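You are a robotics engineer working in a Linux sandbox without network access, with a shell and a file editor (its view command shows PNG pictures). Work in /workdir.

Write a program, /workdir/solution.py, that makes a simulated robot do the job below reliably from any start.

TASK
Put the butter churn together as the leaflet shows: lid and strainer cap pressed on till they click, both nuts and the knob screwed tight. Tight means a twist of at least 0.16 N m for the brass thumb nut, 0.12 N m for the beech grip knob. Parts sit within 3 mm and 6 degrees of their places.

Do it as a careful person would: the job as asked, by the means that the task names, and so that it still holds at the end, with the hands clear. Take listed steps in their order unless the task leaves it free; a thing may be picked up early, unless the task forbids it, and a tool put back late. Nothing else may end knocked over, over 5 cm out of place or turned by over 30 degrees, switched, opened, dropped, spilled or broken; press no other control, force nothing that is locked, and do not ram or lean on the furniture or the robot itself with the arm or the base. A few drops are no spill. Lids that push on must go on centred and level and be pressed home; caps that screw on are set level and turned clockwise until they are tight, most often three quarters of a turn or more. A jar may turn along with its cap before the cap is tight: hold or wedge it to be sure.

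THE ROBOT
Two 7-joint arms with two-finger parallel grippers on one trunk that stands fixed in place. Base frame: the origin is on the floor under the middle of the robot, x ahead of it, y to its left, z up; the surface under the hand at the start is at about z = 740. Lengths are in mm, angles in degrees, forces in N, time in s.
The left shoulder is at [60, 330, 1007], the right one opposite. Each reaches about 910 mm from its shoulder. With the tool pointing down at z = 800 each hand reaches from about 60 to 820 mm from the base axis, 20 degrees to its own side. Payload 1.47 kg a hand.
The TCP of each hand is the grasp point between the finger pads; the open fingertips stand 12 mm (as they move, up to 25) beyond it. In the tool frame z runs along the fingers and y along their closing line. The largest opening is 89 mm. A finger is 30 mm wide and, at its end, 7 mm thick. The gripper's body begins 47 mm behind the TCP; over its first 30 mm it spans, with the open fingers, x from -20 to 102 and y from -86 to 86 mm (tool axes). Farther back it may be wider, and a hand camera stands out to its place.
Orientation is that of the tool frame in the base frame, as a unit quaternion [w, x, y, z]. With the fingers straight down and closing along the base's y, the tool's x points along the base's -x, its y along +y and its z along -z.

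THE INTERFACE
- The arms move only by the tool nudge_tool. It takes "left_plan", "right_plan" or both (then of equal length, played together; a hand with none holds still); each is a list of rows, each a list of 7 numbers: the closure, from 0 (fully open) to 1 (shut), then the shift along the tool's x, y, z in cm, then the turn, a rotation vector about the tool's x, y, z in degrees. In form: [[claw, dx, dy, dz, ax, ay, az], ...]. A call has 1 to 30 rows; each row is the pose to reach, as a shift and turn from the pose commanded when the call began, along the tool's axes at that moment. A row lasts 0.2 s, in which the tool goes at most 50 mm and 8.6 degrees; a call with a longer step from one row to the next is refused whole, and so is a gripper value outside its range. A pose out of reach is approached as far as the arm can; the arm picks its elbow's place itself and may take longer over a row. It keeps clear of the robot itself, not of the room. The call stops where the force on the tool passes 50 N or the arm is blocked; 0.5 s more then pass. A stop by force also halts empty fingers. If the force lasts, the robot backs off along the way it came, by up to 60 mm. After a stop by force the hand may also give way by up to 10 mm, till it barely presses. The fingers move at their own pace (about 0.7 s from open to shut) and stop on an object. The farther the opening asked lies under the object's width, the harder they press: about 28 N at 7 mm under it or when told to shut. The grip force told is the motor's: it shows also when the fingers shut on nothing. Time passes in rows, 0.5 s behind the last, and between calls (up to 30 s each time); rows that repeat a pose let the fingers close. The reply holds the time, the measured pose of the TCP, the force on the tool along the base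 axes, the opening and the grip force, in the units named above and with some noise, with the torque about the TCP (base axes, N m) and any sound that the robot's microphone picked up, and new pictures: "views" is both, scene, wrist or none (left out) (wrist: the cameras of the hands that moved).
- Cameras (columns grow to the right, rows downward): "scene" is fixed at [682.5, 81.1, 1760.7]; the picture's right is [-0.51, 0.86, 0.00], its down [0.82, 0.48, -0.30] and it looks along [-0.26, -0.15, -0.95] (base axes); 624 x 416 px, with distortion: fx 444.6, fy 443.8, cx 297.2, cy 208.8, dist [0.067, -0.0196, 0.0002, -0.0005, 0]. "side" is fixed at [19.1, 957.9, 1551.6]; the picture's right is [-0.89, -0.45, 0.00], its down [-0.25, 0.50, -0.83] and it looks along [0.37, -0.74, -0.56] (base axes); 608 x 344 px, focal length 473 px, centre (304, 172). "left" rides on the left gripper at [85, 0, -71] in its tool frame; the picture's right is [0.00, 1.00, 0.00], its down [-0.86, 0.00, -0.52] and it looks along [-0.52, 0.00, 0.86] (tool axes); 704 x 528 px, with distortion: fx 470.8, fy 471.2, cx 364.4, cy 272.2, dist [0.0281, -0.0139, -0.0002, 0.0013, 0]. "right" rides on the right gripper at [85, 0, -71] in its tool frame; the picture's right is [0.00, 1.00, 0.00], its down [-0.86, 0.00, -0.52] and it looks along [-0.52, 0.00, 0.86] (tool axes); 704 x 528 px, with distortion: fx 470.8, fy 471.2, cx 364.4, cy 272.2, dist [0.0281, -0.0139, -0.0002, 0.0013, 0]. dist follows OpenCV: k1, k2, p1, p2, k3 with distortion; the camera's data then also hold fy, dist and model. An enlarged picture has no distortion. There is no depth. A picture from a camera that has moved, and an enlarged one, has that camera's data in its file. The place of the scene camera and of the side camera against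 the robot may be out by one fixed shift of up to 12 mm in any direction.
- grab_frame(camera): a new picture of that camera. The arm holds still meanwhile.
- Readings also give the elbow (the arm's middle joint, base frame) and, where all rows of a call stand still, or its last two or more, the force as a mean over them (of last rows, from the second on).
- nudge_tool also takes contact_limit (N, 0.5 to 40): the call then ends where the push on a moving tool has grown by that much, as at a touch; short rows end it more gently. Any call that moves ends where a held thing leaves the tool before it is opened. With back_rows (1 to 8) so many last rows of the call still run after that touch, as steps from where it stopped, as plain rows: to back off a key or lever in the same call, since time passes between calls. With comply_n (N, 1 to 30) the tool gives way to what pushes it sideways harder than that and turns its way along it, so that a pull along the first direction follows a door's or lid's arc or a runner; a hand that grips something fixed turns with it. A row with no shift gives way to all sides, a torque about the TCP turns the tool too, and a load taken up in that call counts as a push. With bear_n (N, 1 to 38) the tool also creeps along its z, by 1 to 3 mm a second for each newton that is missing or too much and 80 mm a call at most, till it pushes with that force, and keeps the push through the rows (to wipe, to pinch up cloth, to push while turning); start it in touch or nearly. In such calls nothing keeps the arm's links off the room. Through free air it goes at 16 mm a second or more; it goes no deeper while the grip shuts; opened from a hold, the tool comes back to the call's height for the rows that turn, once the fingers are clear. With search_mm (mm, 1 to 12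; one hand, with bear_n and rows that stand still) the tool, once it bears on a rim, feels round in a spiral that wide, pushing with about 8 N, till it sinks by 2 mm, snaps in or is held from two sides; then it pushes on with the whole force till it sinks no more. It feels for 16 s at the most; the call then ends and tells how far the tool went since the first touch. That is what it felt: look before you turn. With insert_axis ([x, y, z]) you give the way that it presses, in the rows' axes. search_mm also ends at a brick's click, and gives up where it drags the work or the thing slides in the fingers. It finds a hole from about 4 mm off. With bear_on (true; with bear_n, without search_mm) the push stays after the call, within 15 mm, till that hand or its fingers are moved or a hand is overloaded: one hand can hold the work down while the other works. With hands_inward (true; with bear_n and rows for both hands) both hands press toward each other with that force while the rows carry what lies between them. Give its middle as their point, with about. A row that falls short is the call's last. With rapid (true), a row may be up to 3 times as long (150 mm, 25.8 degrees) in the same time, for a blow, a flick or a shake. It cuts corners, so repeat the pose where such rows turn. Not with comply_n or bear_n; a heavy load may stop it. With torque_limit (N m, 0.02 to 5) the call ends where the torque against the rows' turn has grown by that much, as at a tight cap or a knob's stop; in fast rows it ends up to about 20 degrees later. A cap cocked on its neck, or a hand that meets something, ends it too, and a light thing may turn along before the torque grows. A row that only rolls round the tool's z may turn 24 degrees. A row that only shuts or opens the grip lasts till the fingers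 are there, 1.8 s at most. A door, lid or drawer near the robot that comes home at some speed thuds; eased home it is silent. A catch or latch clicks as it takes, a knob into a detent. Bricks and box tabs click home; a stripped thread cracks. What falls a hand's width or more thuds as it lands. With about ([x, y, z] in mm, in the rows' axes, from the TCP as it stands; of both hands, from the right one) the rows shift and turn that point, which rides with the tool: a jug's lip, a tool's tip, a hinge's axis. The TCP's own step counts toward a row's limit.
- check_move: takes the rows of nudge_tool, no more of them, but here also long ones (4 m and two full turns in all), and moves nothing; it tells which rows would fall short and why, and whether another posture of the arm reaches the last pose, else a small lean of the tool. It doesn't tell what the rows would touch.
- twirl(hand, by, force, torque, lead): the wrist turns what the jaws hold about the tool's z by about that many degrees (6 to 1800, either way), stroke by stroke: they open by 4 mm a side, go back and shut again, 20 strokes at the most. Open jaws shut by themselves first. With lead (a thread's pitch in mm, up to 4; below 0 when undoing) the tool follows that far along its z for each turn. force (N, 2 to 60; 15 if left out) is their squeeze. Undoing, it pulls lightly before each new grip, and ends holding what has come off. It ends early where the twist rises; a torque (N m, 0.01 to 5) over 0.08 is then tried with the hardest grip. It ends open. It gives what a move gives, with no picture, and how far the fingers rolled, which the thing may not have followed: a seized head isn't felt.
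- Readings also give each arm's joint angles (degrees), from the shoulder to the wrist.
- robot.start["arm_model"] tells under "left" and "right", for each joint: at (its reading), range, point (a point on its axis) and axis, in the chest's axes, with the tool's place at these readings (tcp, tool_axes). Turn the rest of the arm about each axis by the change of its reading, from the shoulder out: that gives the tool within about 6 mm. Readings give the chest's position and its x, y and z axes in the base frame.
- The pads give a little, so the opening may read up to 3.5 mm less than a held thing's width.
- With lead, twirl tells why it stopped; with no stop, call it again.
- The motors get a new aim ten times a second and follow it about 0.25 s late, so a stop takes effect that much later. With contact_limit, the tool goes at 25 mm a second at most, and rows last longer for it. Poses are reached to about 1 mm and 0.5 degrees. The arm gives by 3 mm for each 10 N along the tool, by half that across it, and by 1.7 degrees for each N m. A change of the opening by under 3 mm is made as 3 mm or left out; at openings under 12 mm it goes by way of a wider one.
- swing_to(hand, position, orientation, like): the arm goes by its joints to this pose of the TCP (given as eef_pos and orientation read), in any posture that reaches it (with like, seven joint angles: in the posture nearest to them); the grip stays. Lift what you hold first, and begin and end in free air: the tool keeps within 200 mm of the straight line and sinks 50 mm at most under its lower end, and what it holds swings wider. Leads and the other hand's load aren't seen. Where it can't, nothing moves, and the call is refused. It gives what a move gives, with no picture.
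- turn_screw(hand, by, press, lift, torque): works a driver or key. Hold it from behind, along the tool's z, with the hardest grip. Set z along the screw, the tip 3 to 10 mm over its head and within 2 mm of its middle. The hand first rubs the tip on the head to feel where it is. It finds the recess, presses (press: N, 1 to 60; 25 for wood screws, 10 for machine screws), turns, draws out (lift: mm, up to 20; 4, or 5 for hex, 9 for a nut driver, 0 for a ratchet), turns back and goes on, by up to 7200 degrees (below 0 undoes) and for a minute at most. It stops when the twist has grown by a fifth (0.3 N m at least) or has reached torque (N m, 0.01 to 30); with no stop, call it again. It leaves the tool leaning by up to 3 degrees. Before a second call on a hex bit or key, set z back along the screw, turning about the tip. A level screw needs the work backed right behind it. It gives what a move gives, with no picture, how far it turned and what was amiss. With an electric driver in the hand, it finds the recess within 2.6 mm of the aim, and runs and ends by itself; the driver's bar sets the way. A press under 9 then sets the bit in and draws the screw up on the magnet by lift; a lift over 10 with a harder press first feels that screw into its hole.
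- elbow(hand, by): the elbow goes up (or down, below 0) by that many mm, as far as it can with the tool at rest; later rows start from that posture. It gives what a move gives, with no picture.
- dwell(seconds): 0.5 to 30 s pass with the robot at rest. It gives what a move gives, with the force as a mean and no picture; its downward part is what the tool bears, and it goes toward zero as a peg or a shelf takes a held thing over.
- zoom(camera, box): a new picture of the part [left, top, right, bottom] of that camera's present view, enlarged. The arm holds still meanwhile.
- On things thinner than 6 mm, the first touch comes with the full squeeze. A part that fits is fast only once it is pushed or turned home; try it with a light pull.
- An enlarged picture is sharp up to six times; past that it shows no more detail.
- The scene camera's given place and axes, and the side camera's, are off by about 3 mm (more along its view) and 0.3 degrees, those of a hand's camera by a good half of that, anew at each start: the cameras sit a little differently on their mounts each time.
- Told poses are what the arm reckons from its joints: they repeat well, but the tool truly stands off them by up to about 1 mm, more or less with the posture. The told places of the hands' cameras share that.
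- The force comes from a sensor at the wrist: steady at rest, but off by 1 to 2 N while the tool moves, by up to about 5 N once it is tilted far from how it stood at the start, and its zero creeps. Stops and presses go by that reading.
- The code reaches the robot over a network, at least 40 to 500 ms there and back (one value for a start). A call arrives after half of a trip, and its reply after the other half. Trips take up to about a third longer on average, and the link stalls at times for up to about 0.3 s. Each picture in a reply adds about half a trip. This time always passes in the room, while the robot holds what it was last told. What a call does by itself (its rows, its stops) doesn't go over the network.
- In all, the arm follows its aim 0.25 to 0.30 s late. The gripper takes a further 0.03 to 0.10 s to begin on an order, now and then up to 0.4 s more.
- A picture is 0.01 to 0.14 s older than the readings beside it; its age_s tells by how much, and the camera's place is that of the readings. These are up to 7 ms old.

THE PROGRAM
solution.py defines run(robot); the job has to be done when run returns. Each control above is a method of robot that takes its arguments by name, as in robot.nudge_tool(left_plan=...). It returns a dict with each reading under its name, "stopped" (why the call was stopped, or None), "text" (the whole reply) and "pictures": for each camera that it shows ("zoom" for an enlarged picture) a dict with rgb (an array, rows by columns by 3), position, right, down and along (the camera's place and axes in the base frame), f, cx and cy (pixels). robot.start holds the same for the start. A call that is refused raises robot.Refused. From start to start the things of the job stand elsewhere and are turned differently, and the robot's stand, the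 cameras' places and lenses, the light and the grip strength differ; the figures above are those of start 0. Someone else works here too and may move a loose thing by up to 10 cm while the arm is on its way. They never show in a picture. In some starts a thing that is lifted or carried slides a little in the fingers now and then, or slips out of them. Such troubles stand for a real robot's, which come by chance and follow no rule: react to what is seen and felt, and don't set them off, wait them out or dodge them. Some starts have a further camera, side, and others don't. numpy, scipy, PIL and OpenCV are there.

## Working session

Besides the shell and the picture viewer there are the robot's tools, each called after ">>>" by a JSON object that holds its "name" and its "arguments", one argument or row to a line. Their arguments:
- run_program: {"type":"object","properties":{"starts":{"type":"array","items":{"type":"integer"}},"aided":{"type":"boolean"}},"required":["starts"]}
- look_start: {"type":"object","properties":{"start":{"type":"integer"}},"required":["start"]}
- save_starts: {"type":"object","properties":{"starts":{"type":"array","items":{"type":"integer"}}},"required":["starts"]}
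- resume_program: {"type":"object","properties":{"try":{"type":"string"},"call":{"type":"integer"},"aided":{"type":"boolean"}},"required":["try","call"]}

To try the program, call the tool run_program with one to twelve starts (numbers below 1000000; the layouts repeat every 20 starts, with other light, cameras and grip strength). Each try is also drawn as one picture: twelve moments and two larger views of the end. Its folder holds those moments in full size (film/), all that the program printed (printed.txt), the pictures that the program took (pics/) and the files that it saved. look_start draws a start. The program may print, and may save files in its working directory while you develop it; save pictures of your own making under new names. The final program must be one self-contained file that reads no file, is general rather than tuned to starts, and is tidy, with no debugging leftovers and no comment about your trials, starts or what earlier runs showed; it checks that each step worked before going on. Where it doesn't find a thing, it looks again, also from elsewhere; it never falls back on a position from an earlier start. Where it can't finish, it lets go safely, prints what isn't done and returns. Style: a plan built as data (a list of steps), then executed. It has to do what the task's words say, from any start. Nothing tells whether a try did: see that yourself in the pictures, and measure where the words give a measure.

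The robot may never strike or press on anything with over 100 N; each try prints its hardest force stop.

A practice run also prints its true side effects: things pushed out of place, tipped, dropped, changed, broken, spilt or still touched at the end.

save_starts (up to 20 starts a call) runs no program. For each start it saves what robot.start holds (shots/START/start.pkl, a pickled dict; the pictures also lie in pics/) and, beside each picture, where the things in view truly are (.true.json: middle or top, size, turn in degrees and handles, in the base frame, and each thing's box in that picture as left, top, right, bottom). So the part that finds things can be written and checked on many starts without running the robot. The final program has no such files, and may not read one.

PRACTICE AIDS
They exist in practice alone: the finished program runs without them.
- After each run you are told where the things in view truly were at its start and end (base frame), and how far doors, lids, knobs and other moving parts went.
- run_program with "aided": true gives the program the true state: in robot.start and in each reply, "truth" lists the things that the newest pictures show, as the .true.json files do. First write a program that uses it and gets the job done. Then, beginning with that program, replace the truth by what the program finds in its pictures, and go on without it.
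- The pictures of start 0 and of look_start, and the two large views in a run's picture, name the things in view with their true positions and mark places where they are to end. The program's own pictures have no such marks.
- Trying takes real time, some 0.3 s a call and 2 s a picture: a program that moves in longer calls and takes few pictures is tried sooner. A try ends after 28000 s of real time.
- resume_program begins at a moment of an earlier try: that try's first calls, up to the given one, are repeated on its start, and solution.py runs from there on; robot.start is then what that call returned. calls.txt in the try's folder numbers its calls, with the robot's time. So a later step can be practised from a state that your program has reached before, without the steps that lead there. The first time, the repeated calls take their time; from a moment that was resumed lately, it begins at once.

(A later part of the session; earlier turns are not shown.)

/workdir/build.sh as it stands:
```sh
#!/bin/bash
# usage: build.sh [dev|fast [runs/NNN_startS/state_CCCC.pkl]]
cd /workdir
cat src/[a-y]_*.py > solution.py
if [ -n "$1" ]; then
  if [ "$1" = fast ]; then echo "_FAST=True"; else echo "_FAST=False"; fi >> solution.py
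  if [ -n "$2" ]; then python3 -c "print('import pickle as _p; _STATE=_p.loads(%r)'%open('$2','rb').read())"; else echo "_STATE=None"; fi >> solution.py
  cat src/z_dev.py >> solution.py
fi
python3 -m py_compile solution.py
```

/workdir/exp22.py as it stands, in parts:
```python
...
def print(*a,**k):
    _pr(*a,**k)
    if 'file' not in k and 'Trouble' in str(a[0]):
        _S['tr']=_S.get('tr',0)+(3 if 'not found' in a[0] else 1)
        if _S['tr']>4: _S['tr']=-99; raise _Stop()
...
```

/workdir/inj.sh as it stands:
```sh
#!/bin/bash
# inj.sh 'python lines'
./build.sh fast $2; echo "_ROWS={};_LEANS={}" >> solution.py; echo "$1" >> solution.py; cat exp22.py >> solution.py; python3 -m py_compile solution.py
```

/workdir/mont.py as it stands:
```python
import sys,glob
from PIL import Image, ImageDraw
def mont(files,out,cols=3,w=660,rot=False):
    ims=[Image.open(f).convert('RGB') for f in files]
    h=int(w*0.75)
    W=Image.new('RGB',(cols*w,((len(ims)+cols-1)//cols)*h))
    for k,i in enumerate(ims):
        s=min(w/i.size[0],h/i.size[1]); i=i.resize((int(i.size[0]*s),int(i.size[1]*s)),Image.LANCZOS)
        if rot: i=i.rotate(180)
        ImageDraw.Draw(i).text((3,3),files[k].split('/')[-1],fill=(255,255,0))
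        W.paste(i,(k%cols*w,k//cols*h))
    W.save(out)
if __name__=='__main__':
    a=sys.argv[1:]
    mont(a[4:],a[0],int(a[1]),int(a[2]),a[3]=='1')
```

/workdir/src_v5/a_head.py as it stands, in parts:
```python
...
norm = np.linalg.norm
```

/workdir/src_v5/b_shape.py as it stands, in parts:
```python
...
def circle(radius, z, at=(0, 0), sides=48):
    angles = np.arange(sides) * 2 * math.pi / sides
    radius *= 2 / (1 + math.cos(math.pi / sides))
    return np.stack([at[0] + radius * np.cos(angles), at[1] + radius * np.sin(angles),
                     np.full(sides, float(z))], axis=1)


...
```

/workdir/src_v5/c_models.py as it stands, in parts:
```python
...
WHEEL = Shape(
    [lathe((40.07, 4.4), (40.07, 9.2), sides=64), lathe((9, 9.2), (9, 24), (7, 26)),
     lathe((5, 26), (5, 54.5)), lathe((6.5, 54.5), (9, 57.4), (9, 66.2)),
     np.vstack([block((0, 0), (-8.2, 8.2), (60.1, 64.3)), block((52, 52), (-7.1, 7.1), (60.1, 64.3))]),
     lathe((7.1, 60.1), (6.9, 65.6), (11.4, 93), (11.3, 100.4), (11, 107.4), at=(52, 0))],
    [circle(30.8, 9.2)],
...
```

>>> {"name": "run_program", "arguments": {
  "starts": [0,1,2,4,5,6],
  "aided": true
}}

```text
start 0: the program ran to its end; ended at 379 s after 226 calls; force stops 0; side effects: none; picture: runs/051_start0/film.png
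truly, at the start (base frame, mm): glass churn jar middle [532.0, 14.0, 811.0], turned -103.0 degrees; beech dasher middle [439.0, 204.0, 828.0], turned -76.0 degrees; brass washer middle [582.0, -298.0, 755.0], turned -59.0 degrees; brass pinion middle [453.0, -189.0, 748.0], turned -87.0 degrees; crank wheel middle [615.0, -184.0, 795.0], turned -106.0 degrees; red bearing bar middle [382.0, -248.0, 749.0], turned 28.0 degrees; red churn lid middle [594.0, 211.0, 786.0], turned -90.0 degrees; brass thumb nut middle [522.0, -236.0, 748.0], turned -106.0 degrees; brass thumb nut middle [462.0, -284.0, 748.0], turned -97.0 degrees; white strainer cap middle [469.0, 339.0, 748.0], turned -98.0 degrees; beech grip knob middle [574.0, 337.0, 768.0], turned -126.0 degrees; washer rest middle [582.0, -298.0, 747.0], turned -59.0 degrees; dasher block middle [439.0, 204.0, 753.0], turned -96.0 degrees
truly, at the end (base frame, mm): glass churn jar middle [533.0, 14.0, 811.0], turned -103.0 degrees; beech dasher middle [503.0, 167.0, 768.0], turned 178.0 degrees; brass washer middle [582.0, -298.0, 755.0], turned -59.0 degrees; brass pinion middle [453.0, -189.0, 748.0], turned -87.0 degrees; crank wheel middle [615.0, -184.0, 795.0], turned -106.0 degrees; red bearing bar middle [382.0, -248.0, 749.0], turned 28.0 degrees; red churn lid middle [533.0, 9.0, 917.0], turned -87.0 degrees; brass thumb nut middle [522.0, -236.0, 748.0], turned -106.0 degrees; brass thumb nut middle [462.0, -284.0, 748.0], turned -97.0 degrees; white strainer cap middle [469.0, 339.0, 748.0], turned -98.0 degrees; beech grip knob middle [574.0, 337.0, 768.0], turned -126.0 degrees; dasher block middle [438.0, 204.0, 753.0], turned -95.0 degrees; washer rest middle [582.0, -298.0, 747.0], turned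 -59.0 degrees
Trouble: the dasher slipped out of the fingers.
Trouble: there is no room to take the dasher.
Trouble: there is no room to take the dasher.
Trouble: there is no room to take the dasher.
Trouble: there is no room to take the dasher.
Trouble: the lid slipped out of the fingers.
The churn is put together.

start 1: the program ran to its end; ended at 557 s after 326 calls; force stops 0; side effects: none; picture: runs/051_start1/film.png
truly, at the start (base frame, mm): glass churn jar middle [523.0, 17.0, 811.0], turned -96.0 degrees; beech dasher middle [462.0, 158.0, 828.0], turned -48.0 degrees; brass washer middle [533.0, -271.0, 755.0], turned -84.0 degrees; brass pinion middle [439.0, -171.0, 748.0], turned -114.0 degrees; crank wheel middle [526.0, -146.0, 795.0], turned -94.0 degrees; red bearing bar middle [376.0, -124.0, 749.0], turned 33.0 degrees; red churn lid middle [628.0, 283.0, 786.0], turned -89.0 degrees; brass thumb nut middle [586.0, -245.0, 748.0], turned -108.0 degrees; brass thumb nut middle [526.0, -330.0, 748.0], turned -101.0 degrees; white strainer cap middle [378.0, 260.0, 748.0], turned -63.0 degrees; beech grip knob middle [510.0, 333.0, 768.0], turned -97.0 degrees; dasher block middle [462.0, 158.0, 753.0], turned -68.0 degrees; washer rest middle [533.0, -271.0, 747.0], turned -84.0 degrees; leaflet middle [765.0, -37.0, 873.0], turned -91.0 degrees
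truly, at the end (base frame, mm): glass churn jar middle [523.0, 17.0, 811.0], turned -96.0 degrees; beech dasher middle [523.0, 17.0, 830.0], turned 87.0 degrees; brass washer middle [533.0, -271.0, 755.0], turned -84.0 degrees; brass pinion middle [439.0, -171.0, 748.0], turned -114.0 degrees; crank wheel middle [526.0, -146.0, 795.0], turned -94.0 degrees; red bearing bar middle [376.0, -124.0, 749.0], turned 33.0 degrees; red churn lid middle [742.0, 239.0, 786.0], turned -112.0 degrees; brass thumb nut middle [586.0, -245.0, 748.0], turned -108.0 degrees; brass thumb nut middle [526.0, -330.0, 748.0], turned -101.0 degrees; white strainer cap middle [378.0, 260.0, 748.0], turned -63.0 degrees; beech grip knob middle [510.0, 333.0, 768.0], turned -97.0 degrees; washer rest middle [533.0, -271.0, 747.0], turned -84.0 degrees; dasher block middle [462.0, 159.0, 753.0], turned -68.0 degrees
Trouble: the dasher slipped out of the fingers.
Trouble: there is no room to take the dasher.
Trouble: the lid slipped out of the fingers.
Trouble: there is no room to take the lid.
Trouble: there is no room to take the lid.
Trouble: there is no room to take the lid.
Trouble: there is no room to take the lid.
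The churn is put together.

start 2: the program ran to its end; ended at 745 s after 380 calls; force stops 0; side effects: none; picture: runs/051_start2/film.png
truly, at the start (base frame, mm): glass churn jar middle [510.0, 39.0, 811.0], turned -95.0 degrees; beech dasher middle [493.0, 227.0, 828.0], turned -95.0 degrees; brass washer middle [694.0, -306.0, 755.0], turned -67.0 degrees; brass pinion middle [479.0, -148.0, 748.0], turned -83.0 degrees; crank wheel middle [610.0, -161.0, 795.0], turned -94.0 degrees; red bearing bar middle [382.0, -207.0, 749.0], turned 14.0 degrees; red churn lid middle [628.0, 244.0, 786.0], turned -91.0 degrees; brass thumb nut middle [450.0, -292.0, 748.0], turned -107.0 degrees; brass thumb nut middle [475.0, -341.0, 748.0], turned -61.0 degrees; white strainer cap middle [558.0, 362.0, 748.0], turned -72.0 degrees; beech grip knob middle [387.0, 365.0, 768.0], turned -94.0 degrees; dasher block middle [493.0, 227.0, 753.0], turned -115.0 degrees
truly, at the end (base frame, mm): glass churn jar middle [510.0, 39.0, 811.0], turned -95.0 degrees; beech dasher middle [592.0, 83.0, 768.0], turned 0.0 degrees; brass washer middle [694.0, -306.0, 755.0], turned -67.0 degrees; brass pinion middle [479.0, -148.0, 748.0], turned -83.0 degrees; crank wheel middle [610.0, -161.0, 795.0], turned -94.0 degrees; red bearing bar middle [382.0, -207.0, 749.0], turned 14.0 degrees; red churn lid middle [536.0, 178.0, 805.0], turned -1.0 degrees; brass thumb nut middle [450.0, -292.0, 748.0], turned -107.0 degrees; brass thumb nut middle [475.0, -341.0, 748.0], turned -61.0 degrees; white strainer cap middle [558.0, 362.0, 748.0], turned -72.0 degrees; beech grip knob middle [387.0, 365.0, 768.0], turned -94.0 degrees; dasher block middle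 [492.0, 227.0, 753.0], turned -115.0 degrees
Trouble: the dasher slipped out of the fingers.
Trouble: there is no room to take the dasher.
Trouble: there is no room to take the dasher.
Trouble: there is no room to take the dasher.
Trouble: there is no room to take the dasher.
Trouble: the lid slipped out of the fingers.
Trouble: there is no room to take the lid.
Trouble: there is no room to take the lid.
Trouble: there is no room to take the lid.
Trouble: there is no room to take the lid.
The churn is put together.

start 4: the program ran to its end; ended at 391 s after 208 calls; force stops 0; side effects: none; picture: runs/051_start4/film.png
truly, at the start (base frame, mm): glass churn jar middle [481.0, 15.0, 811.0], turned -92.0 degrees; beech dasher middle [383.0, 223.0, 828.0], turned -80.0 degrees; brass washer middle [607.0, -257.0, 755.0], turned -105.0 degrees; brass pinion middle [456.0, -95.0, 748.0], turned -99.0 degrees; crank wheel middle [565.0, -127.0, 795.0], turned -112.0 degrees; red bearing bar middle [388.0, -164.0, 749.0], turned 15.0 degrees; red churn lid middle [625.0, 304.0, 786.0], turned -90.0 degrees; brass thumb nut middle [465.0, -250.0, 748.0], turned -98.0 degrees; brass thumb nut middle [399.0, -326.0, 748.0], turned -115.0 degrees; white strainer cap middle [505.0, 296.0, 748.0], turned -119.0 degrees; beech grip knob middle [406.0, 329.0, 768.0], turned -86.0 degrees; dasher block middle [383.0, 223.0, 753.0], turned -100.0 degrees; washer rest middle [607.0, -257.0, 747.0], turned -105.0 degrees
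truly, at the end (base frame, mm): glass churn jar middle [481.0, 15.0, 811.0], turned -92.0 degrees; beech dasher middle [481.0, 15.0, 830.0], turned -91.0 degrees; brass washer middle [607.0, -257.0, 755.0], turned -105.0 degrees; brass pinion middle [456.0, -95.0, 748.0], turned -99.0 degrees; crank wheel middle [565.0, -127.0, 795.0], turned -112.0 degrees; red bearing bar middle [388.0, -164.0, 749.0], turned 15.0 degrees; red churn lid middle [481.0, 10.0, 917.0], turned -89.0 degrees; brass thumb nut middle [465.0, -250.0, 748.0], turned -98.0 degrees; brass thumb nut middle [399.0, -326.0, 748.0], turned -115.0 degrees; white strainer cap middle [505.0, 296.0, 748.0], turned -119.0 degrees; beech grip knob middle [406.0, 329.0, 768.0], turned -86.0 degrees; dasher block middle [383.0, 223.0, 753.0], turned -100.0 degrees; washer rest middle [607.0, -257.0, 747.0], turned -105.0 degrees
Trouble: the dasher slipped out of the fingers.
Trouble: the lid slipped out of the fingers.
The churn is put together.

start 5: the program ran to its end; ended at 1440 s after 655 calls; force stops 0; side effects: none; picture: runs/051_start5/film.png
truly, at the start (base frame, mm): glass churn jar middle [462.0, 33.0, 811.0], turned -92.0 degrees; beech dasher middle [443.0, 157.0, 828.0], turned -76.0 degrees; brass washer middle [616.0, -301.0, 755.0], turned -98.0 degrees; brass pinion middle [393.0, -83.0, 748.0], turned -101.0 degrees; crank wheel middle [628.0, -144.0, 795.0], turned -68.0 degrees; red bearing bar middle [533.0, -142.0, 749.0], turned 15.0 degrees; red churn lid middle [596.0, 242.0, 786.0], turned -98.0 degrees; brass thumb nut middle [449.0, -193.0, 748.0], turned -96.0 degrees; brass thumb nut middle [528.0, -256.0, 748.0], turned -117.0 degrees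; white strainer cap middle [429.0, 301.0, 748.0], turned -107.0 degrees; beech grip knob middle [603.0, 363.0, 768.0], turned -81.0 degrees; dasher block middle [443.0, 157.0, 753.0], turned -96.0 degrees
truly, at the end (base frame, mm): glass churn jar middle [461.0, 31.0, 811.0], turned -90.0 degrees; beech dasher middle [441.0, 238.0, 768.0], turned 127.0 degrees; brass washer middle [616.0, -301.0, 755.0], turned -98.0 degrees; brass pinion middle [393.0, -83.0, 748.0], turned -101.0 degrees; crank wheel middle [628.0, -144.0, 795.0], turned -68.0 degrees; red bearing bar middle [533.0, -142.0, 749.0], turned 15.0 degrees; red churn lid middle [441.0, 151.0, 766.0], turned -115.0 degrees; brass thumb nut middle [449.0, -193.0, 748.0], turned -96.0 degrees; brass thumb nut middle [528.0, -256.0, 748.0], turned -117.0 degrees; white strainer cap middle [429.0, 301.0, 748.0], turned -107.0 degrees; beech grip knob middle [603.0, 363.0, 768.0], turned -81.0 degrees; dasher block middle [435.0, 160.0, 753.0], turned -98.0 degrees; washer rest middle [616.0, -301.0, 747.0], turned -98.0 degrees
Trouble: the dasher slipped out of the fingers.
Trouble: there is no room to take the dasher.
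Trouble: there is no room to take the dasher.
Trouble: there is no room to take the dasher.
Trouble: there is no room to take the dasher.
Trouble: the lid slipped out of the fingers.
Trouble: there is no room to take the lid.
Trouble: there is no room to take the lid.
Trouble: the lid cannot be made out from above.
Trouble: there is no room to take the lid.
The churn is put together.

start 6: the program ran to its end; ended at 770 s after 365 calls; force stops 0; side effects: none; picture: runs/051_start6/film.png
truly, at the start (base frame, mm): glass churn jar middle [522.0, -12.0, 811.0], turned -74.0 degrees; beech dasher middle [412.0, 182.0, 828.0], turned -34.0 degrees; brass washer middle [737.0, -295.0, 755.0], turned -80.0 degrees; brass pinion middle [402.0, -29.0, 748.0], turned -63.0 degrees; crank wheel middle [620.0, -201.0, 795.0], turned -75.0 degrees; red bearing bar middle [384.0, -225.0, 749.0], turned 21.0 degrees; red churn lid middle [611.0, 233.0, 786.0], turned -115.0 degrees; brass thumb nut middle [386.0, -156.0, 748.0], turned -62.0 degrees; brass thumb nut middle [543.0, -350.0, 748.0], turned -126.0 degrees; white strainer cap middle [436.0, 360.0, 748.0], turned -103.0 degrees; beech grip knob middle [584.0, 373.0, 768.0], turned -66.0 degrees; dasher block middle [412.0, 182.0, 753.0], turned -54.0 degrees; washer rest middle [737.0, -295.0, 747.0], turned -80.0 degrees
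truly, at the end (base frame, mm): glass churn jar middle [524.0, -13.0, 811.0], turned -73.0 degrees; beech dasher middle [524.0, -13.0, 830.0], turned -88.0 degrees; brass washer middle [737.0, -295.0, 755.0], turned -80.0 degrees; brass pinion middle [402.0, -29.0, 748.0], turned -63.0 degrees; crank wheel middle [620.0, -201.0, 795.0], turned -75.0 degrees; red bearing bar middle [384.0, -225.0, 749.0], turned 21.0 degrees; red churn lid middle [524.0, -18.0, 917.0], turned -89.0 degrees; brass thumb nut middle [386.0, -156.0, 748.0], turned -62.0 degrees; brass thumb nut middle [543.0, -350.0, 748.0], turned -126.0 degrees; white strainer cap middle [436.0, 360.0, 748.0], turned -103.0 degrees; beech grip knob middle [584.0, 373.0, 768.0], turned -66.0 degrees; dasher block middle [414.0, 185.0, 753.0], turned -52.0 degrees
Trouble: the dasher slipped out of the fingers.
Trouble: the lid slipped out of the fingers.
Trouble: something is in the way of the left hand.
Trouble: something is in the way of the left hand.
The churn is put together.
```

```bash
cd /workdir; for s in 0 1 2 4 5 6; do echo == $s; ./lg 051_start$s 300 | grep -E "INJECT|choose (dasher|lid)|PRINT Tr|found (dasher|lid)|free_spot|SLIP|GIVEUP" | awk '/INJECT/{p=1} p' | sed 's/ 0\. \]/]/g; s/ 0\.\]/]/g; s/\(found [a-z]*\) [0-9. ]*/\1 /; s/PRINT Trouble: //' | awk '{k=$3 $4 $5; if(seen[k $6]++<2) print}' | cut -c1-150 | head -22; done
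```

```text
== 0
 55 97 INJECT dasher lean 20.063482778949385 low 919 [485.1 108.6 1042.3 157.9 0.1] TRUE [538. 161. 724. -172. 90.]
 55 97 the dasher slipped out of the fingers.
 65 106 found lid [595.1 216.3 740. -90.4] TRUE [595. 216.5 740. -90.]
 71 106 found dasher [520.3 240. 766.6 9. 88.4] TRUE [538. 161. 724. -172. 90.]
 71 106 choose dasher tilt 90 [-48.6, -42.1, -18.8] None
 71 106 there is no room to take the dasher.
 92 132 found lid [594.4 215. 740. -90.9] TRUE [595. 216.5 740. -90.]
 105 162 found dasher [529. 238.9 768.4 7. 89.4] TRUE [538. 161. 724. -172. 90.]
 109 173 choose dasher tilt 90 [-48.6, -41.9, -20.4] None
 109 173 there is no room to take the dasher.
 123 180 found dasher [529.1 239. 768.5 6.9 89.4] TRUE [538. 161. 724. -172. 90.]
 124 180 found lid [592.9 215.5 739.7 -90.] TRUE [595. 216.5 740. -90.]
 138 199 found dasher [527.3 241.4 768.1 7.9 89.7] TRUE [538. 161. 724. -172. 90.]
 139 199 found lid [593. 216.6 739.7 -90.3] TRUE [595. 216.5 740. -90.]
 141 199 GIVEUP ('dasher',)
 145 226 choose lid tilt 0 [7.6] [592.8 163.5 807.1 179.7]
 148 230 choose lid tilt 0 [9.1] [594.3 163.6 807.8 179.4]
 159 251 INJECT lid lean -29.55182057082041 low 934 [573.2 136.5 1001.6 180.8 0.4] TRUE [623.5 193. 740. -180.]
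 159 251 the lid slipped out of the fingers.
 173 262 found lid [622.6 193.3 740.5 -179.6] TRUE [623.5 193. 740. -180.]
 176 281 found lid [621.7 194.1 740.4 -179.2] TRUE [623.5 193. 740. -180.]
== 1
 49 84 INJECT dasher lean 20.01274928997647 low 920 [496.5 78.2 1043.2 189.8] TRUE [400. 10. 714. -46. 90.]
 49 84 the dasher slipped out of the fingers.
 59 94 found lid [627.3 288.7 740.2 -88.9] TRUE [627.9 288.5 740. -89.]
 65 94 found dasher [505.4 105.2 793.5 -159.2 89.3] TRUE [400. 10. 714. -46. 90.]
 65 94 choose dasher tilt 90 [18.0] [450.7 244.2 804.9 291.5 -29.3]
 82 134 found lid [627.6 288.3 740.5 -88.9] TRUE [627.9 288.5 740. -89.]
 121 203 found dasher [457.6 67.4 765.9 -46.7 89.4] TRUE [400. 10. 714. -46. 90.]
 121 203 choose dasher tilt 90 [18.0] [350. -36.3 777.2 44. -29.4]
 124 229 found dasher [457.7 67.1 768.6 -46. 90. ] TRUE [400. 10. 714. -46. 90.]
 153 279 found lid [627.5 288.4 740.6 -88.9] TRUE [627.9 288.5 740. -89.]
 189 346 choose dasher tilt 0 [-5.0] [519. 17.9 902.1 57.3 -0.2]
 192 359 found dasher [522.2 18.4 748.5 -2.7] TRUE [523. 17. 748. 87.]
 192 359 choose dasher tilt 0 [-10.5] None
 192 359 there is no room to take the dasher.
 217 373 found lid [627.4 287.9 740.3 -88.8] TRUE [627.9 288.5 740. -89.]
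 224 403 found dasher [521.6 17.9 750.8 -2.7 0.1] TRUE [523. 17. 748. 87.]
 227 408 choose lid tilt 0 [18.0] [628.5 234.8 807.7 181.2]
 231 417 choose lid tilt 0 [18.0] [628.5 234.7 808.4 181.]
 241 436 INJECT lid lean -45.02777370623635 low 920 [629.3 234.4 988.1 180.9] TRUE [744.1 244.1 740. -112.]
 241 436 the lid slipped out of the fingers.
 266 478 found lid [743. 244.2 740.1 -111.8] TRUE [744.1 244.1 740. -112.]
 266 478 there is no room to take the lid.
== 2
 52 94 INJECT dasher lean 11.915690602977067 low 915 [497.1 189.1 1036.4 165.5 -0.1] TRUE [593. 90. 714. 8. 90.]
 52 94 the dasher slipped out of the fingers.
 63 105 found lid [629.4 250.3 740.5 -91.5] TRUE [628.1 249.5 740. -91.]
 69 105 found dasher [581.1 171.3 767. 8.5 89.9] TRUE [593. 90. 714. 8. 90.]
 69 105 choose dasher tilt 90 [-inf, -30.2, -33.0] None
 69 105 there is no room to take the dasher.
 89 130 found lid [629.6 249. 740.7 -91.6] TRUE [628.1 249.5 740. -91.]
 102 159 found dasher [580.5 171.4 769.8 6.5 89. ] TRUE [593. 90. 714. 8. 90.]
 106 170 choose dasher tilt 90 [-inf, -28.8, -31.5] None
 106 170 there is no room to take the dasher.
 119 177 found dasher [579.8 171.8 770.5 6.6 89.1] TRUE [593. 90. 714. 8. 90.]
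 120 177 found lid [629. 248.5 740.6 -91.1] TRUE [628.1 249.5 740. -91.]
 132 195 found dasher [580.7 169.2 769.7 6.8 89. ] TRUE [593. 90. 714. 8. 90.]
 133 195 found lid [629.2 248.5 740.4 -91.2] TRUE [628.1 249.5 740. -91.]
 153 228 GIVEUP ('dasher',)
 157 239 choose lid tilt 0 [15.0] [628.1 195.4 807.8 178.8]
 160 244 choose lid tilt 0 [16.0] [627.5 196.3 808.5 178.6]
 170 262 INJECT lid lean 29.792788719635467 low 926 [628.4 195.1 993.3 178.6 0.2] TRUE [530.5 178.1 725. -1. 31. ]
 170 262 the lid slipped out of the fingers.
 183 272 found lid [521.5 184.1 784.7 134.6 144.2] TRUE [530.5 178.1 725. -1. 31. ]
 183 272 choose lid tilt 144.2 [-11.5, -11.8, -10.9] None
 258 458 found lid [521.9 184.1 784.7 134.6 144.2] TRUE [530.5 178.1 725. -1. 31. ]
== 4
 53 91 INJECT dasher lean 20.07430526659385 low 913 [401. 187.6 1035.7 158.1 0.1] TRUE [501. 215. 714. -141. 90.]
 53 91 the dasher slipped out of the fingers.
 64 102 found lid [627.9 309.1 740.5 -90.4] TRUE [625. 309.5 740. -90.]
 70 102 found dasher [452. 278.5 769.2 40. 90.5] TRUE [501. 215. 714. -141. 90.]
 70 102 choose dasher tilt 90 [18.0] [547.2 163.1 777.6 129.5 -30.5]
 73 124 found dasher [450.9 277.4 767.5 39.4 89.8] TRUE [501. 215. 714. -141. 90.]
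 73 124 choose dasher tilt 90 [17.9] [546.1 162.1 777.6 129.5 -29.8]
 96 172 found lid [627.9 309.2 740.8 -90.4] TRUE [625. 309.5 740. -90.]
 103 185 choose lid tilt 0 [18.0] [627.6 256.1 808.2 -0.4]
 107 194 choose lid tilt 0 [18.0] [625.5 255.3 808.2 -0.2]
 117 211 INJECT lid lean -45.42492900683175 low 915 [624.8 255.5 982.6 -0.5 0.4] TRUE [642.2 113.6 740. 126. 90. ]
 117 211 the lid slipped out of the fingers.
 135 231 found lid [667.8 80.8 806. 125.3 90. ] TRUE [642.2 113.6 740. 126. 90. ]
 137 250 choose lid tilt 90 [13.7] [625.4 140.6 764.7 305.3 -30. ]
 140 257 found lid [665.6 81. 805.5 124.7 90. ] TRUE [642.2 113.6 740. 126. 90. ]
 140 257 choose lid tilt 90 [14.7] [623.9 141.3 764.2 304.7 -30. ]
 146 276 free_spot (([600. , 99.2, 813.5, 90. , 60. ]), 0, ([600., 140., 740., -90.,]))
 161 311 found lid [602.2 139.9 740.4 -90.4] TRUE [600. 140.5 740. -90.]
== 5
 50 88 INJECT dasher lean 12.502028603760113 low 924 [458.2 62.6 1047.3 152.7 0.5] TRUE [506. 213. 724. -35. 90.]
 50 88 the dasher slipped out of the fingers.
 60 98 found lid [600.9 247. 740.6 -98.6] TRUE [598.8 247.4 740. -98.]
 67 98 found dasher [481.7 186.9 766.2 144. 89.5] TRUE [506. 213. 724. -35. 90.]
 67 98 choose dasher tilt 90 [-5.1, -3.0, -1.1] [561.2 298.4 780.4 234.5 0.5]
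 84 136 found lid [600.3 245.6 740.6 -98.7] TRUE [598.8 247.4 740. -98.]
 90 136 found dasher [481.5 181.9 793. 143.4 89. ] TRUE [506. 213. 724. -35. 90.]
 104 177 choose dasher tilt 90 [18.0] [568.3 303.4 805.3 234.5 -29. ]
 124 204 found lid [599.8 245.4 740.9 -98.3] TRUE [598.8 247.4 740. -98.]
 130 204 found dasher [555. 277.9 766. -35.1 88.9] TRUE [506. 213. 724. -35. 90.]
 134 238 there is no room to take the dasher.
 140 243 found dasher [549.3 286. 763.9 -37.4 87.9] TRUE [506. 213. 724. -35. 90.]
 141 243 found lid [598.9 246.1 740.6 -98.5] TRUE [598.8 247.4 740. -98.]
 143 243 there is no room to take the dasher.
 171 298 found dasher [547.9 284.7 771.8 -34.3 90.9] TRUE [506. 213. 724. -35. 90.]
 172 298 found lid [599.2 246.3 740.6 -98.4] TRUE [598.8 247.4 740. -98.]
 180 316 found dasher [547.5 284.3 771.8 -34.6 90.7] TRUE [506. 213. 724. -35. 90.]
 181 316 found lid [598.8 245.7 740.4 -98.4] TRUE [598.8 247.4 740. -98.]
 183 316 GIVEUP ('dasher',)
 187 331 choose lid tilt 0 [18.0] [591.1 193.2 807.8 171.6]
 190 336 choose lid tilt 0 [18.0] [593.2 193.9 808.5 171.6]
 200 354 INJECT lid lean 29.92710870471919 low 927 [593.9 194. 995. 171.9 0.1] TRUE [443.3 156. 674. -115. 129. ]
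== 6
 54 99 INJECT dasher lean 11.784066092831425 low 919 [467. 86.3 1044. 173.1 -0.2] TRUE [594. 141. 714. -112. 90.]
 54 99 the dasher slipped out of the fingers.
 64 108 found lid [613.9 241.8 740.5 -115.5] TRUE [614.3 242. 740. -115.]
 70 108 found dasher [518.7 171.8 767.7 67.7 90. ] TRUE [594. 141. 714. -112. 90.]
 70 108 choose dasher tilt 90 [-inf, -2.0, 9.9] [645.5 119.9 780.7 157.7 -0. ]
 73 132 found dasher [517.8 170.5 768.6 67.5 90.1] TRUE [594. 141. 714. -112. 90.]
 73 132 choose dasher tilt 90 [-inf, -0.8, 10.5] [644.4 117.9 781.3 157.4 -0.1]
 96 180 found lid [613.8 241.6 740.8 -115.4] TRUE [614.3 242. 740. -115.]
 103 194 choose lid tilt 0 [18.0] [591. 193.7 808.2 154.6]
 106 198 choose lid tilt 0 [18.0] [590.9 191. 809. 154.2]
 116 216 INJECT lid lean 44.9428506686835 low 952 [590.8 190.7 1020. 154.7 -0.1] TRUE [408.6 45. 708. 11. 72. ]
 116 216 the lid slipped out of the fingers.
 182 371 found lid [401.9 5. 790.4 78.6 72. ] TRUE [408.6 45. 708. 11. 72. ]
 182 371 choose lid tilt 72 [-5.8, 15.2] [417.1 80.7 765.3 258.6 -0. ]
 186 398 found lid [401.3 2.3 790.6 78.1 72. ] TRUE [408.6 45. 708. 11. 72. ]
 186 398 choose lid tilt 72 [-5.6, 17.6] [418.3 82.6 768.5 258.1 -15. ]
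 188 408 something is in the way of the left hand.
 238 492 found lid [415.2 16.8 805.9 44.7 90. ] TRUE [444.2 44. 740. 46. 90. ]
 238 492 choose lid tilt 90 [-23.2, -25.6, -17.4, 18.0] [420.9 22.4 871. 134.7]
 241 516 found lid [414.9 13.9 806. 44.6 90. ] TRUE [444.2 44. 740. 46. 90. ]
 241 516 choose lid tilt 90 [-25.8, -27.3, -20.3, 18.0] [420.6 19.5 871.1 134.6]
 246 528 free_spot (([346.9, 61.6, 871.6, 120. ,]), 90, ([380., 80., 740., 30.,]))
```

```bash
cd /workdir; python3 mont.py /tmp/m.png 3 520 0 $(for s in 0 1 2 4 5 6; do ls runs/051_start$s/pics/*scene.png | tail -1; done); ls runs/051_start0/pics/*scene.png
```

```text
runs/051_start0/pics/000_scene.png
runs/051_start0/pics/071_scene.png
runs/051_start0/pics/191_scene.png
```

```bash
cd /workdir; python3 mont.py /tmp/m.png 3 620 0 $(for s in 0 1 2 4 5 6; do ls runs/051_start$s/pics/*scene.png | sed -n 2p; done) $(for s in 1 2 5; do ls runs/051_start$s/pics/*scene.png | tail -1; done)
```

```text
(no output)
```

View /tmp/m.png

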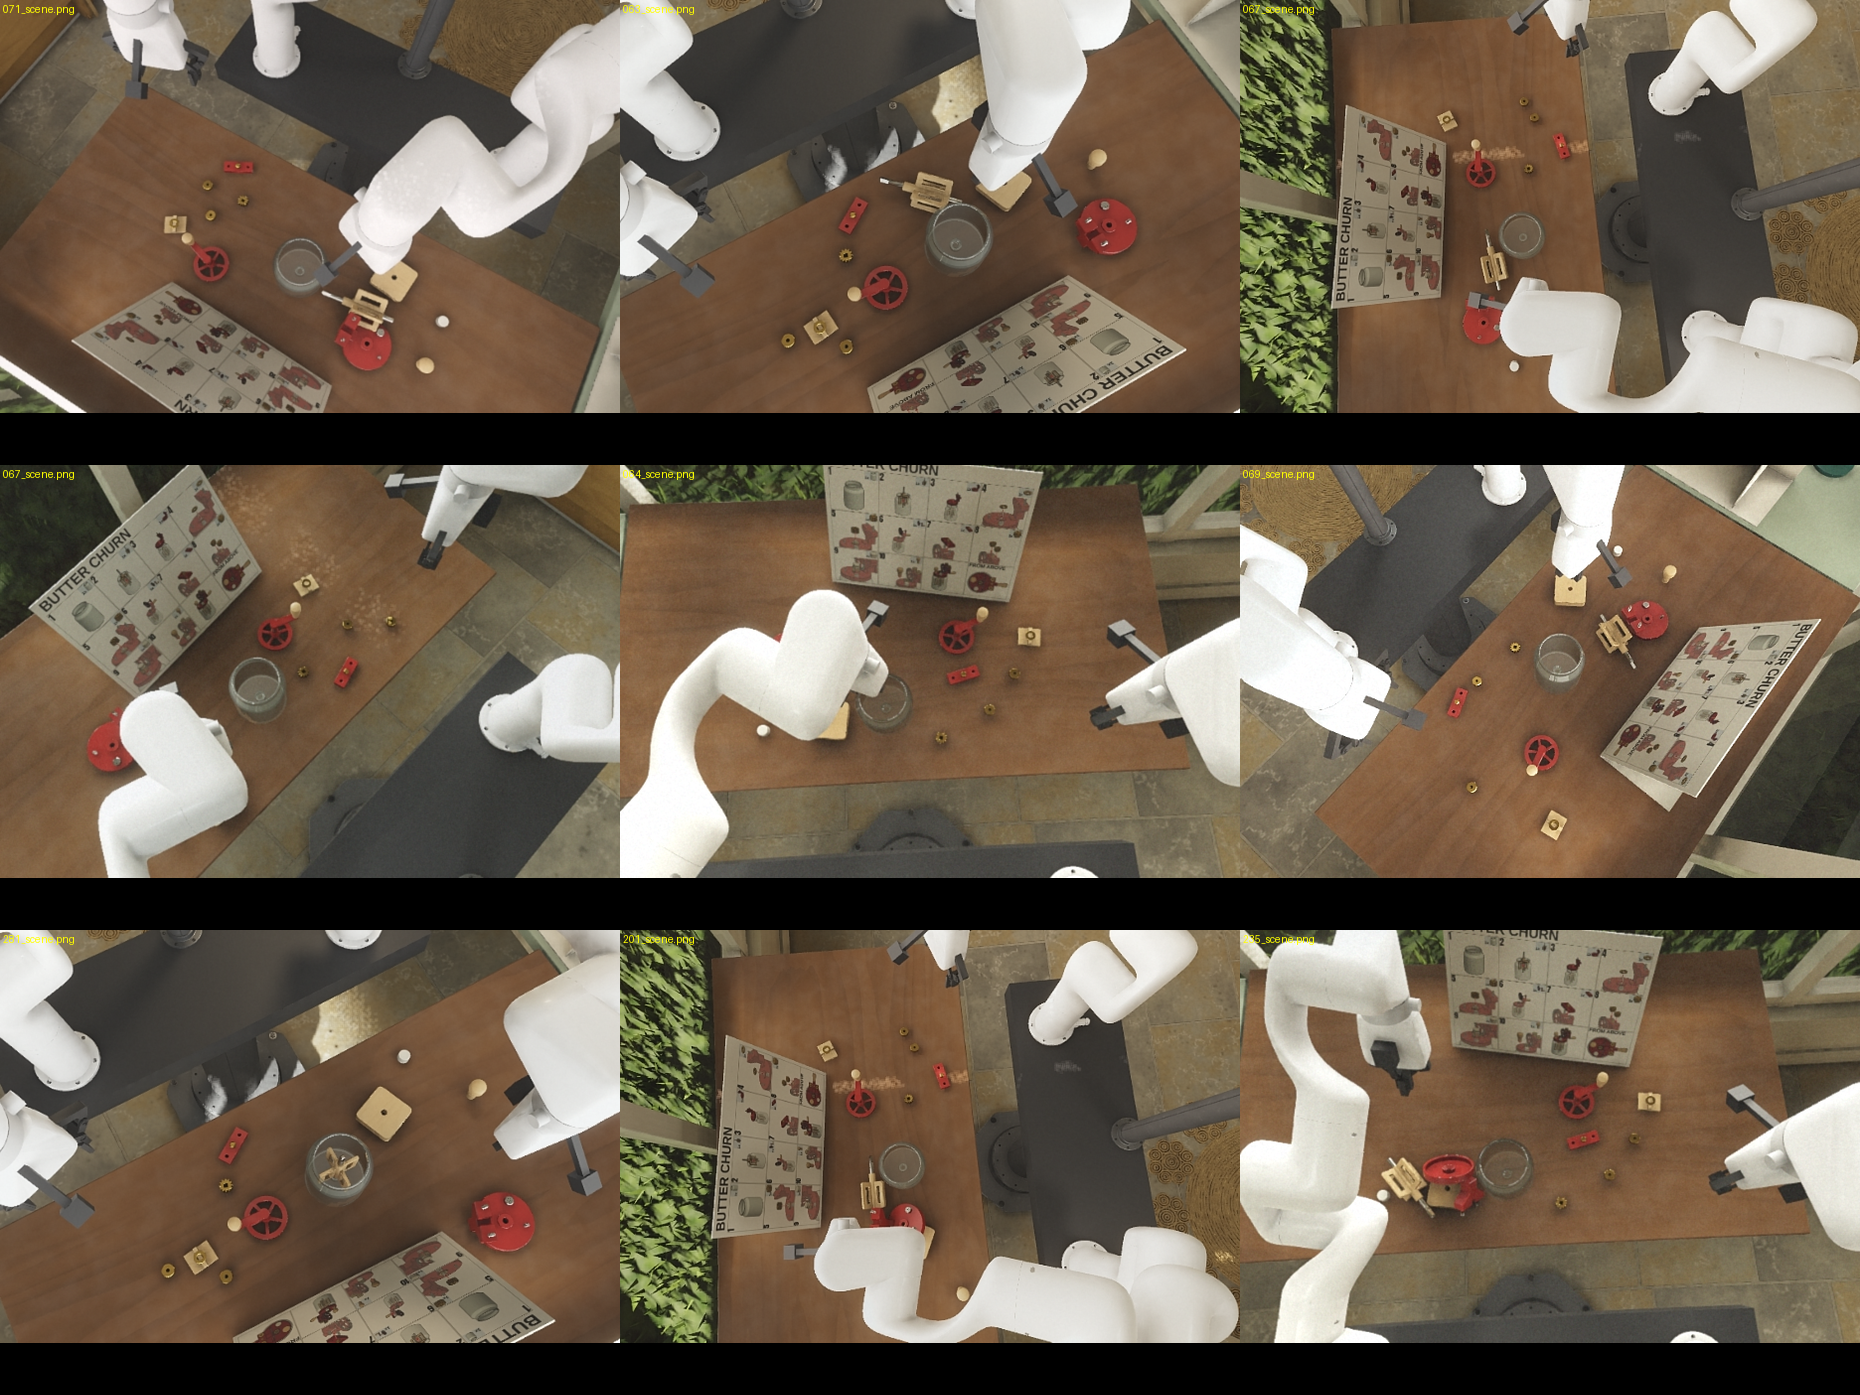

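```bash
cd /workdir; cat > /tmp/st.py <<'EOF'
s=''.join(open('/workdir/src/'+f).read() for f in ('a_head.py','b_shape.py','c_models.py'))
exec(s)
np.set_printoptions(precision=1,suppress=True)
pts=np.vstack([WHEEL.corners,circle(38,0)])
rng=np.random.default_rng(0)
for com in ((18,0,42.5),(6,0,25),(11,0,33)):
    com=np.array(com,float); P=pts-com
    res={}
    for k in range(600):
        u=rng.normal(size=3); u/=norm(u)   # up direction in part frame
        h=lambda u:-(P@u).min()
        st=0.03
        for it in range(1500):
            c=u+st*rng.normal(size=(24,3)); c/=norm(c,axis=1)[:,None]
            hs=-(P@c.T).min(axis=0); j=hs.argmin()
            if hs[j]<h(u)-1e-6: u=c[j]
            else:
                st*=0.7
                if st<1e-4: break
        tilt=math.degrees(math.acos(u[2])); spin=-math.degrees(math.atan2(-u[1],-u[0])) if tilt>1 else 0
        key=(round(tilt/4)*4,round(abs(spin)/12)*12); res.setdefault(key,[]).append((tilt,abs(spin),h(u)))
    print(com)
    for k,v in sorted(res.items(),key=lambda kv:-len(kv[1]))[:6]: print('  ',len(v)/6,np.mean(v,axis=0))
EOF
python3 /tmp/st.py
```

```text
[18.   0.  42.5]
   38.0 [118.6 118.1  26.7]
   12.166666666666666 [ 0.   0.  42.5]
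   8.5 [92.5 61.6 30. ]
   6.333333333333333 [84.1 43.3 30.8]
   5.5 [83.  40.4 30.8]
   3.0 [115.3 109.6  27.4]
[ 6.  0. 25.]
   40.5 [118.6 118.2  30.1]
   20.0 [ 0.  0. 25.]
   4.333333333333333 [72.3 12.4 38.8]
   3.3333333333333335 [92.1 60.8 36.5]
   3.1666666666666665 [118.6 169.2  32.8]
   3.1666666666666665 [95.9 68.8 36.1]
[11.  0. 33.]
   43.333333333333336 [118.6 118.1  28.3]
   14.333333333333334 [ 0.  0. 33.]
   6.166666666666667 [91.9 60.4 33.8]
   4.166666666666667 [84.4 44.1 34.8]
   3.0 [115.4 109.8  29.3]
   2.8333333333333335 [71.9 10.2 36.7]
```

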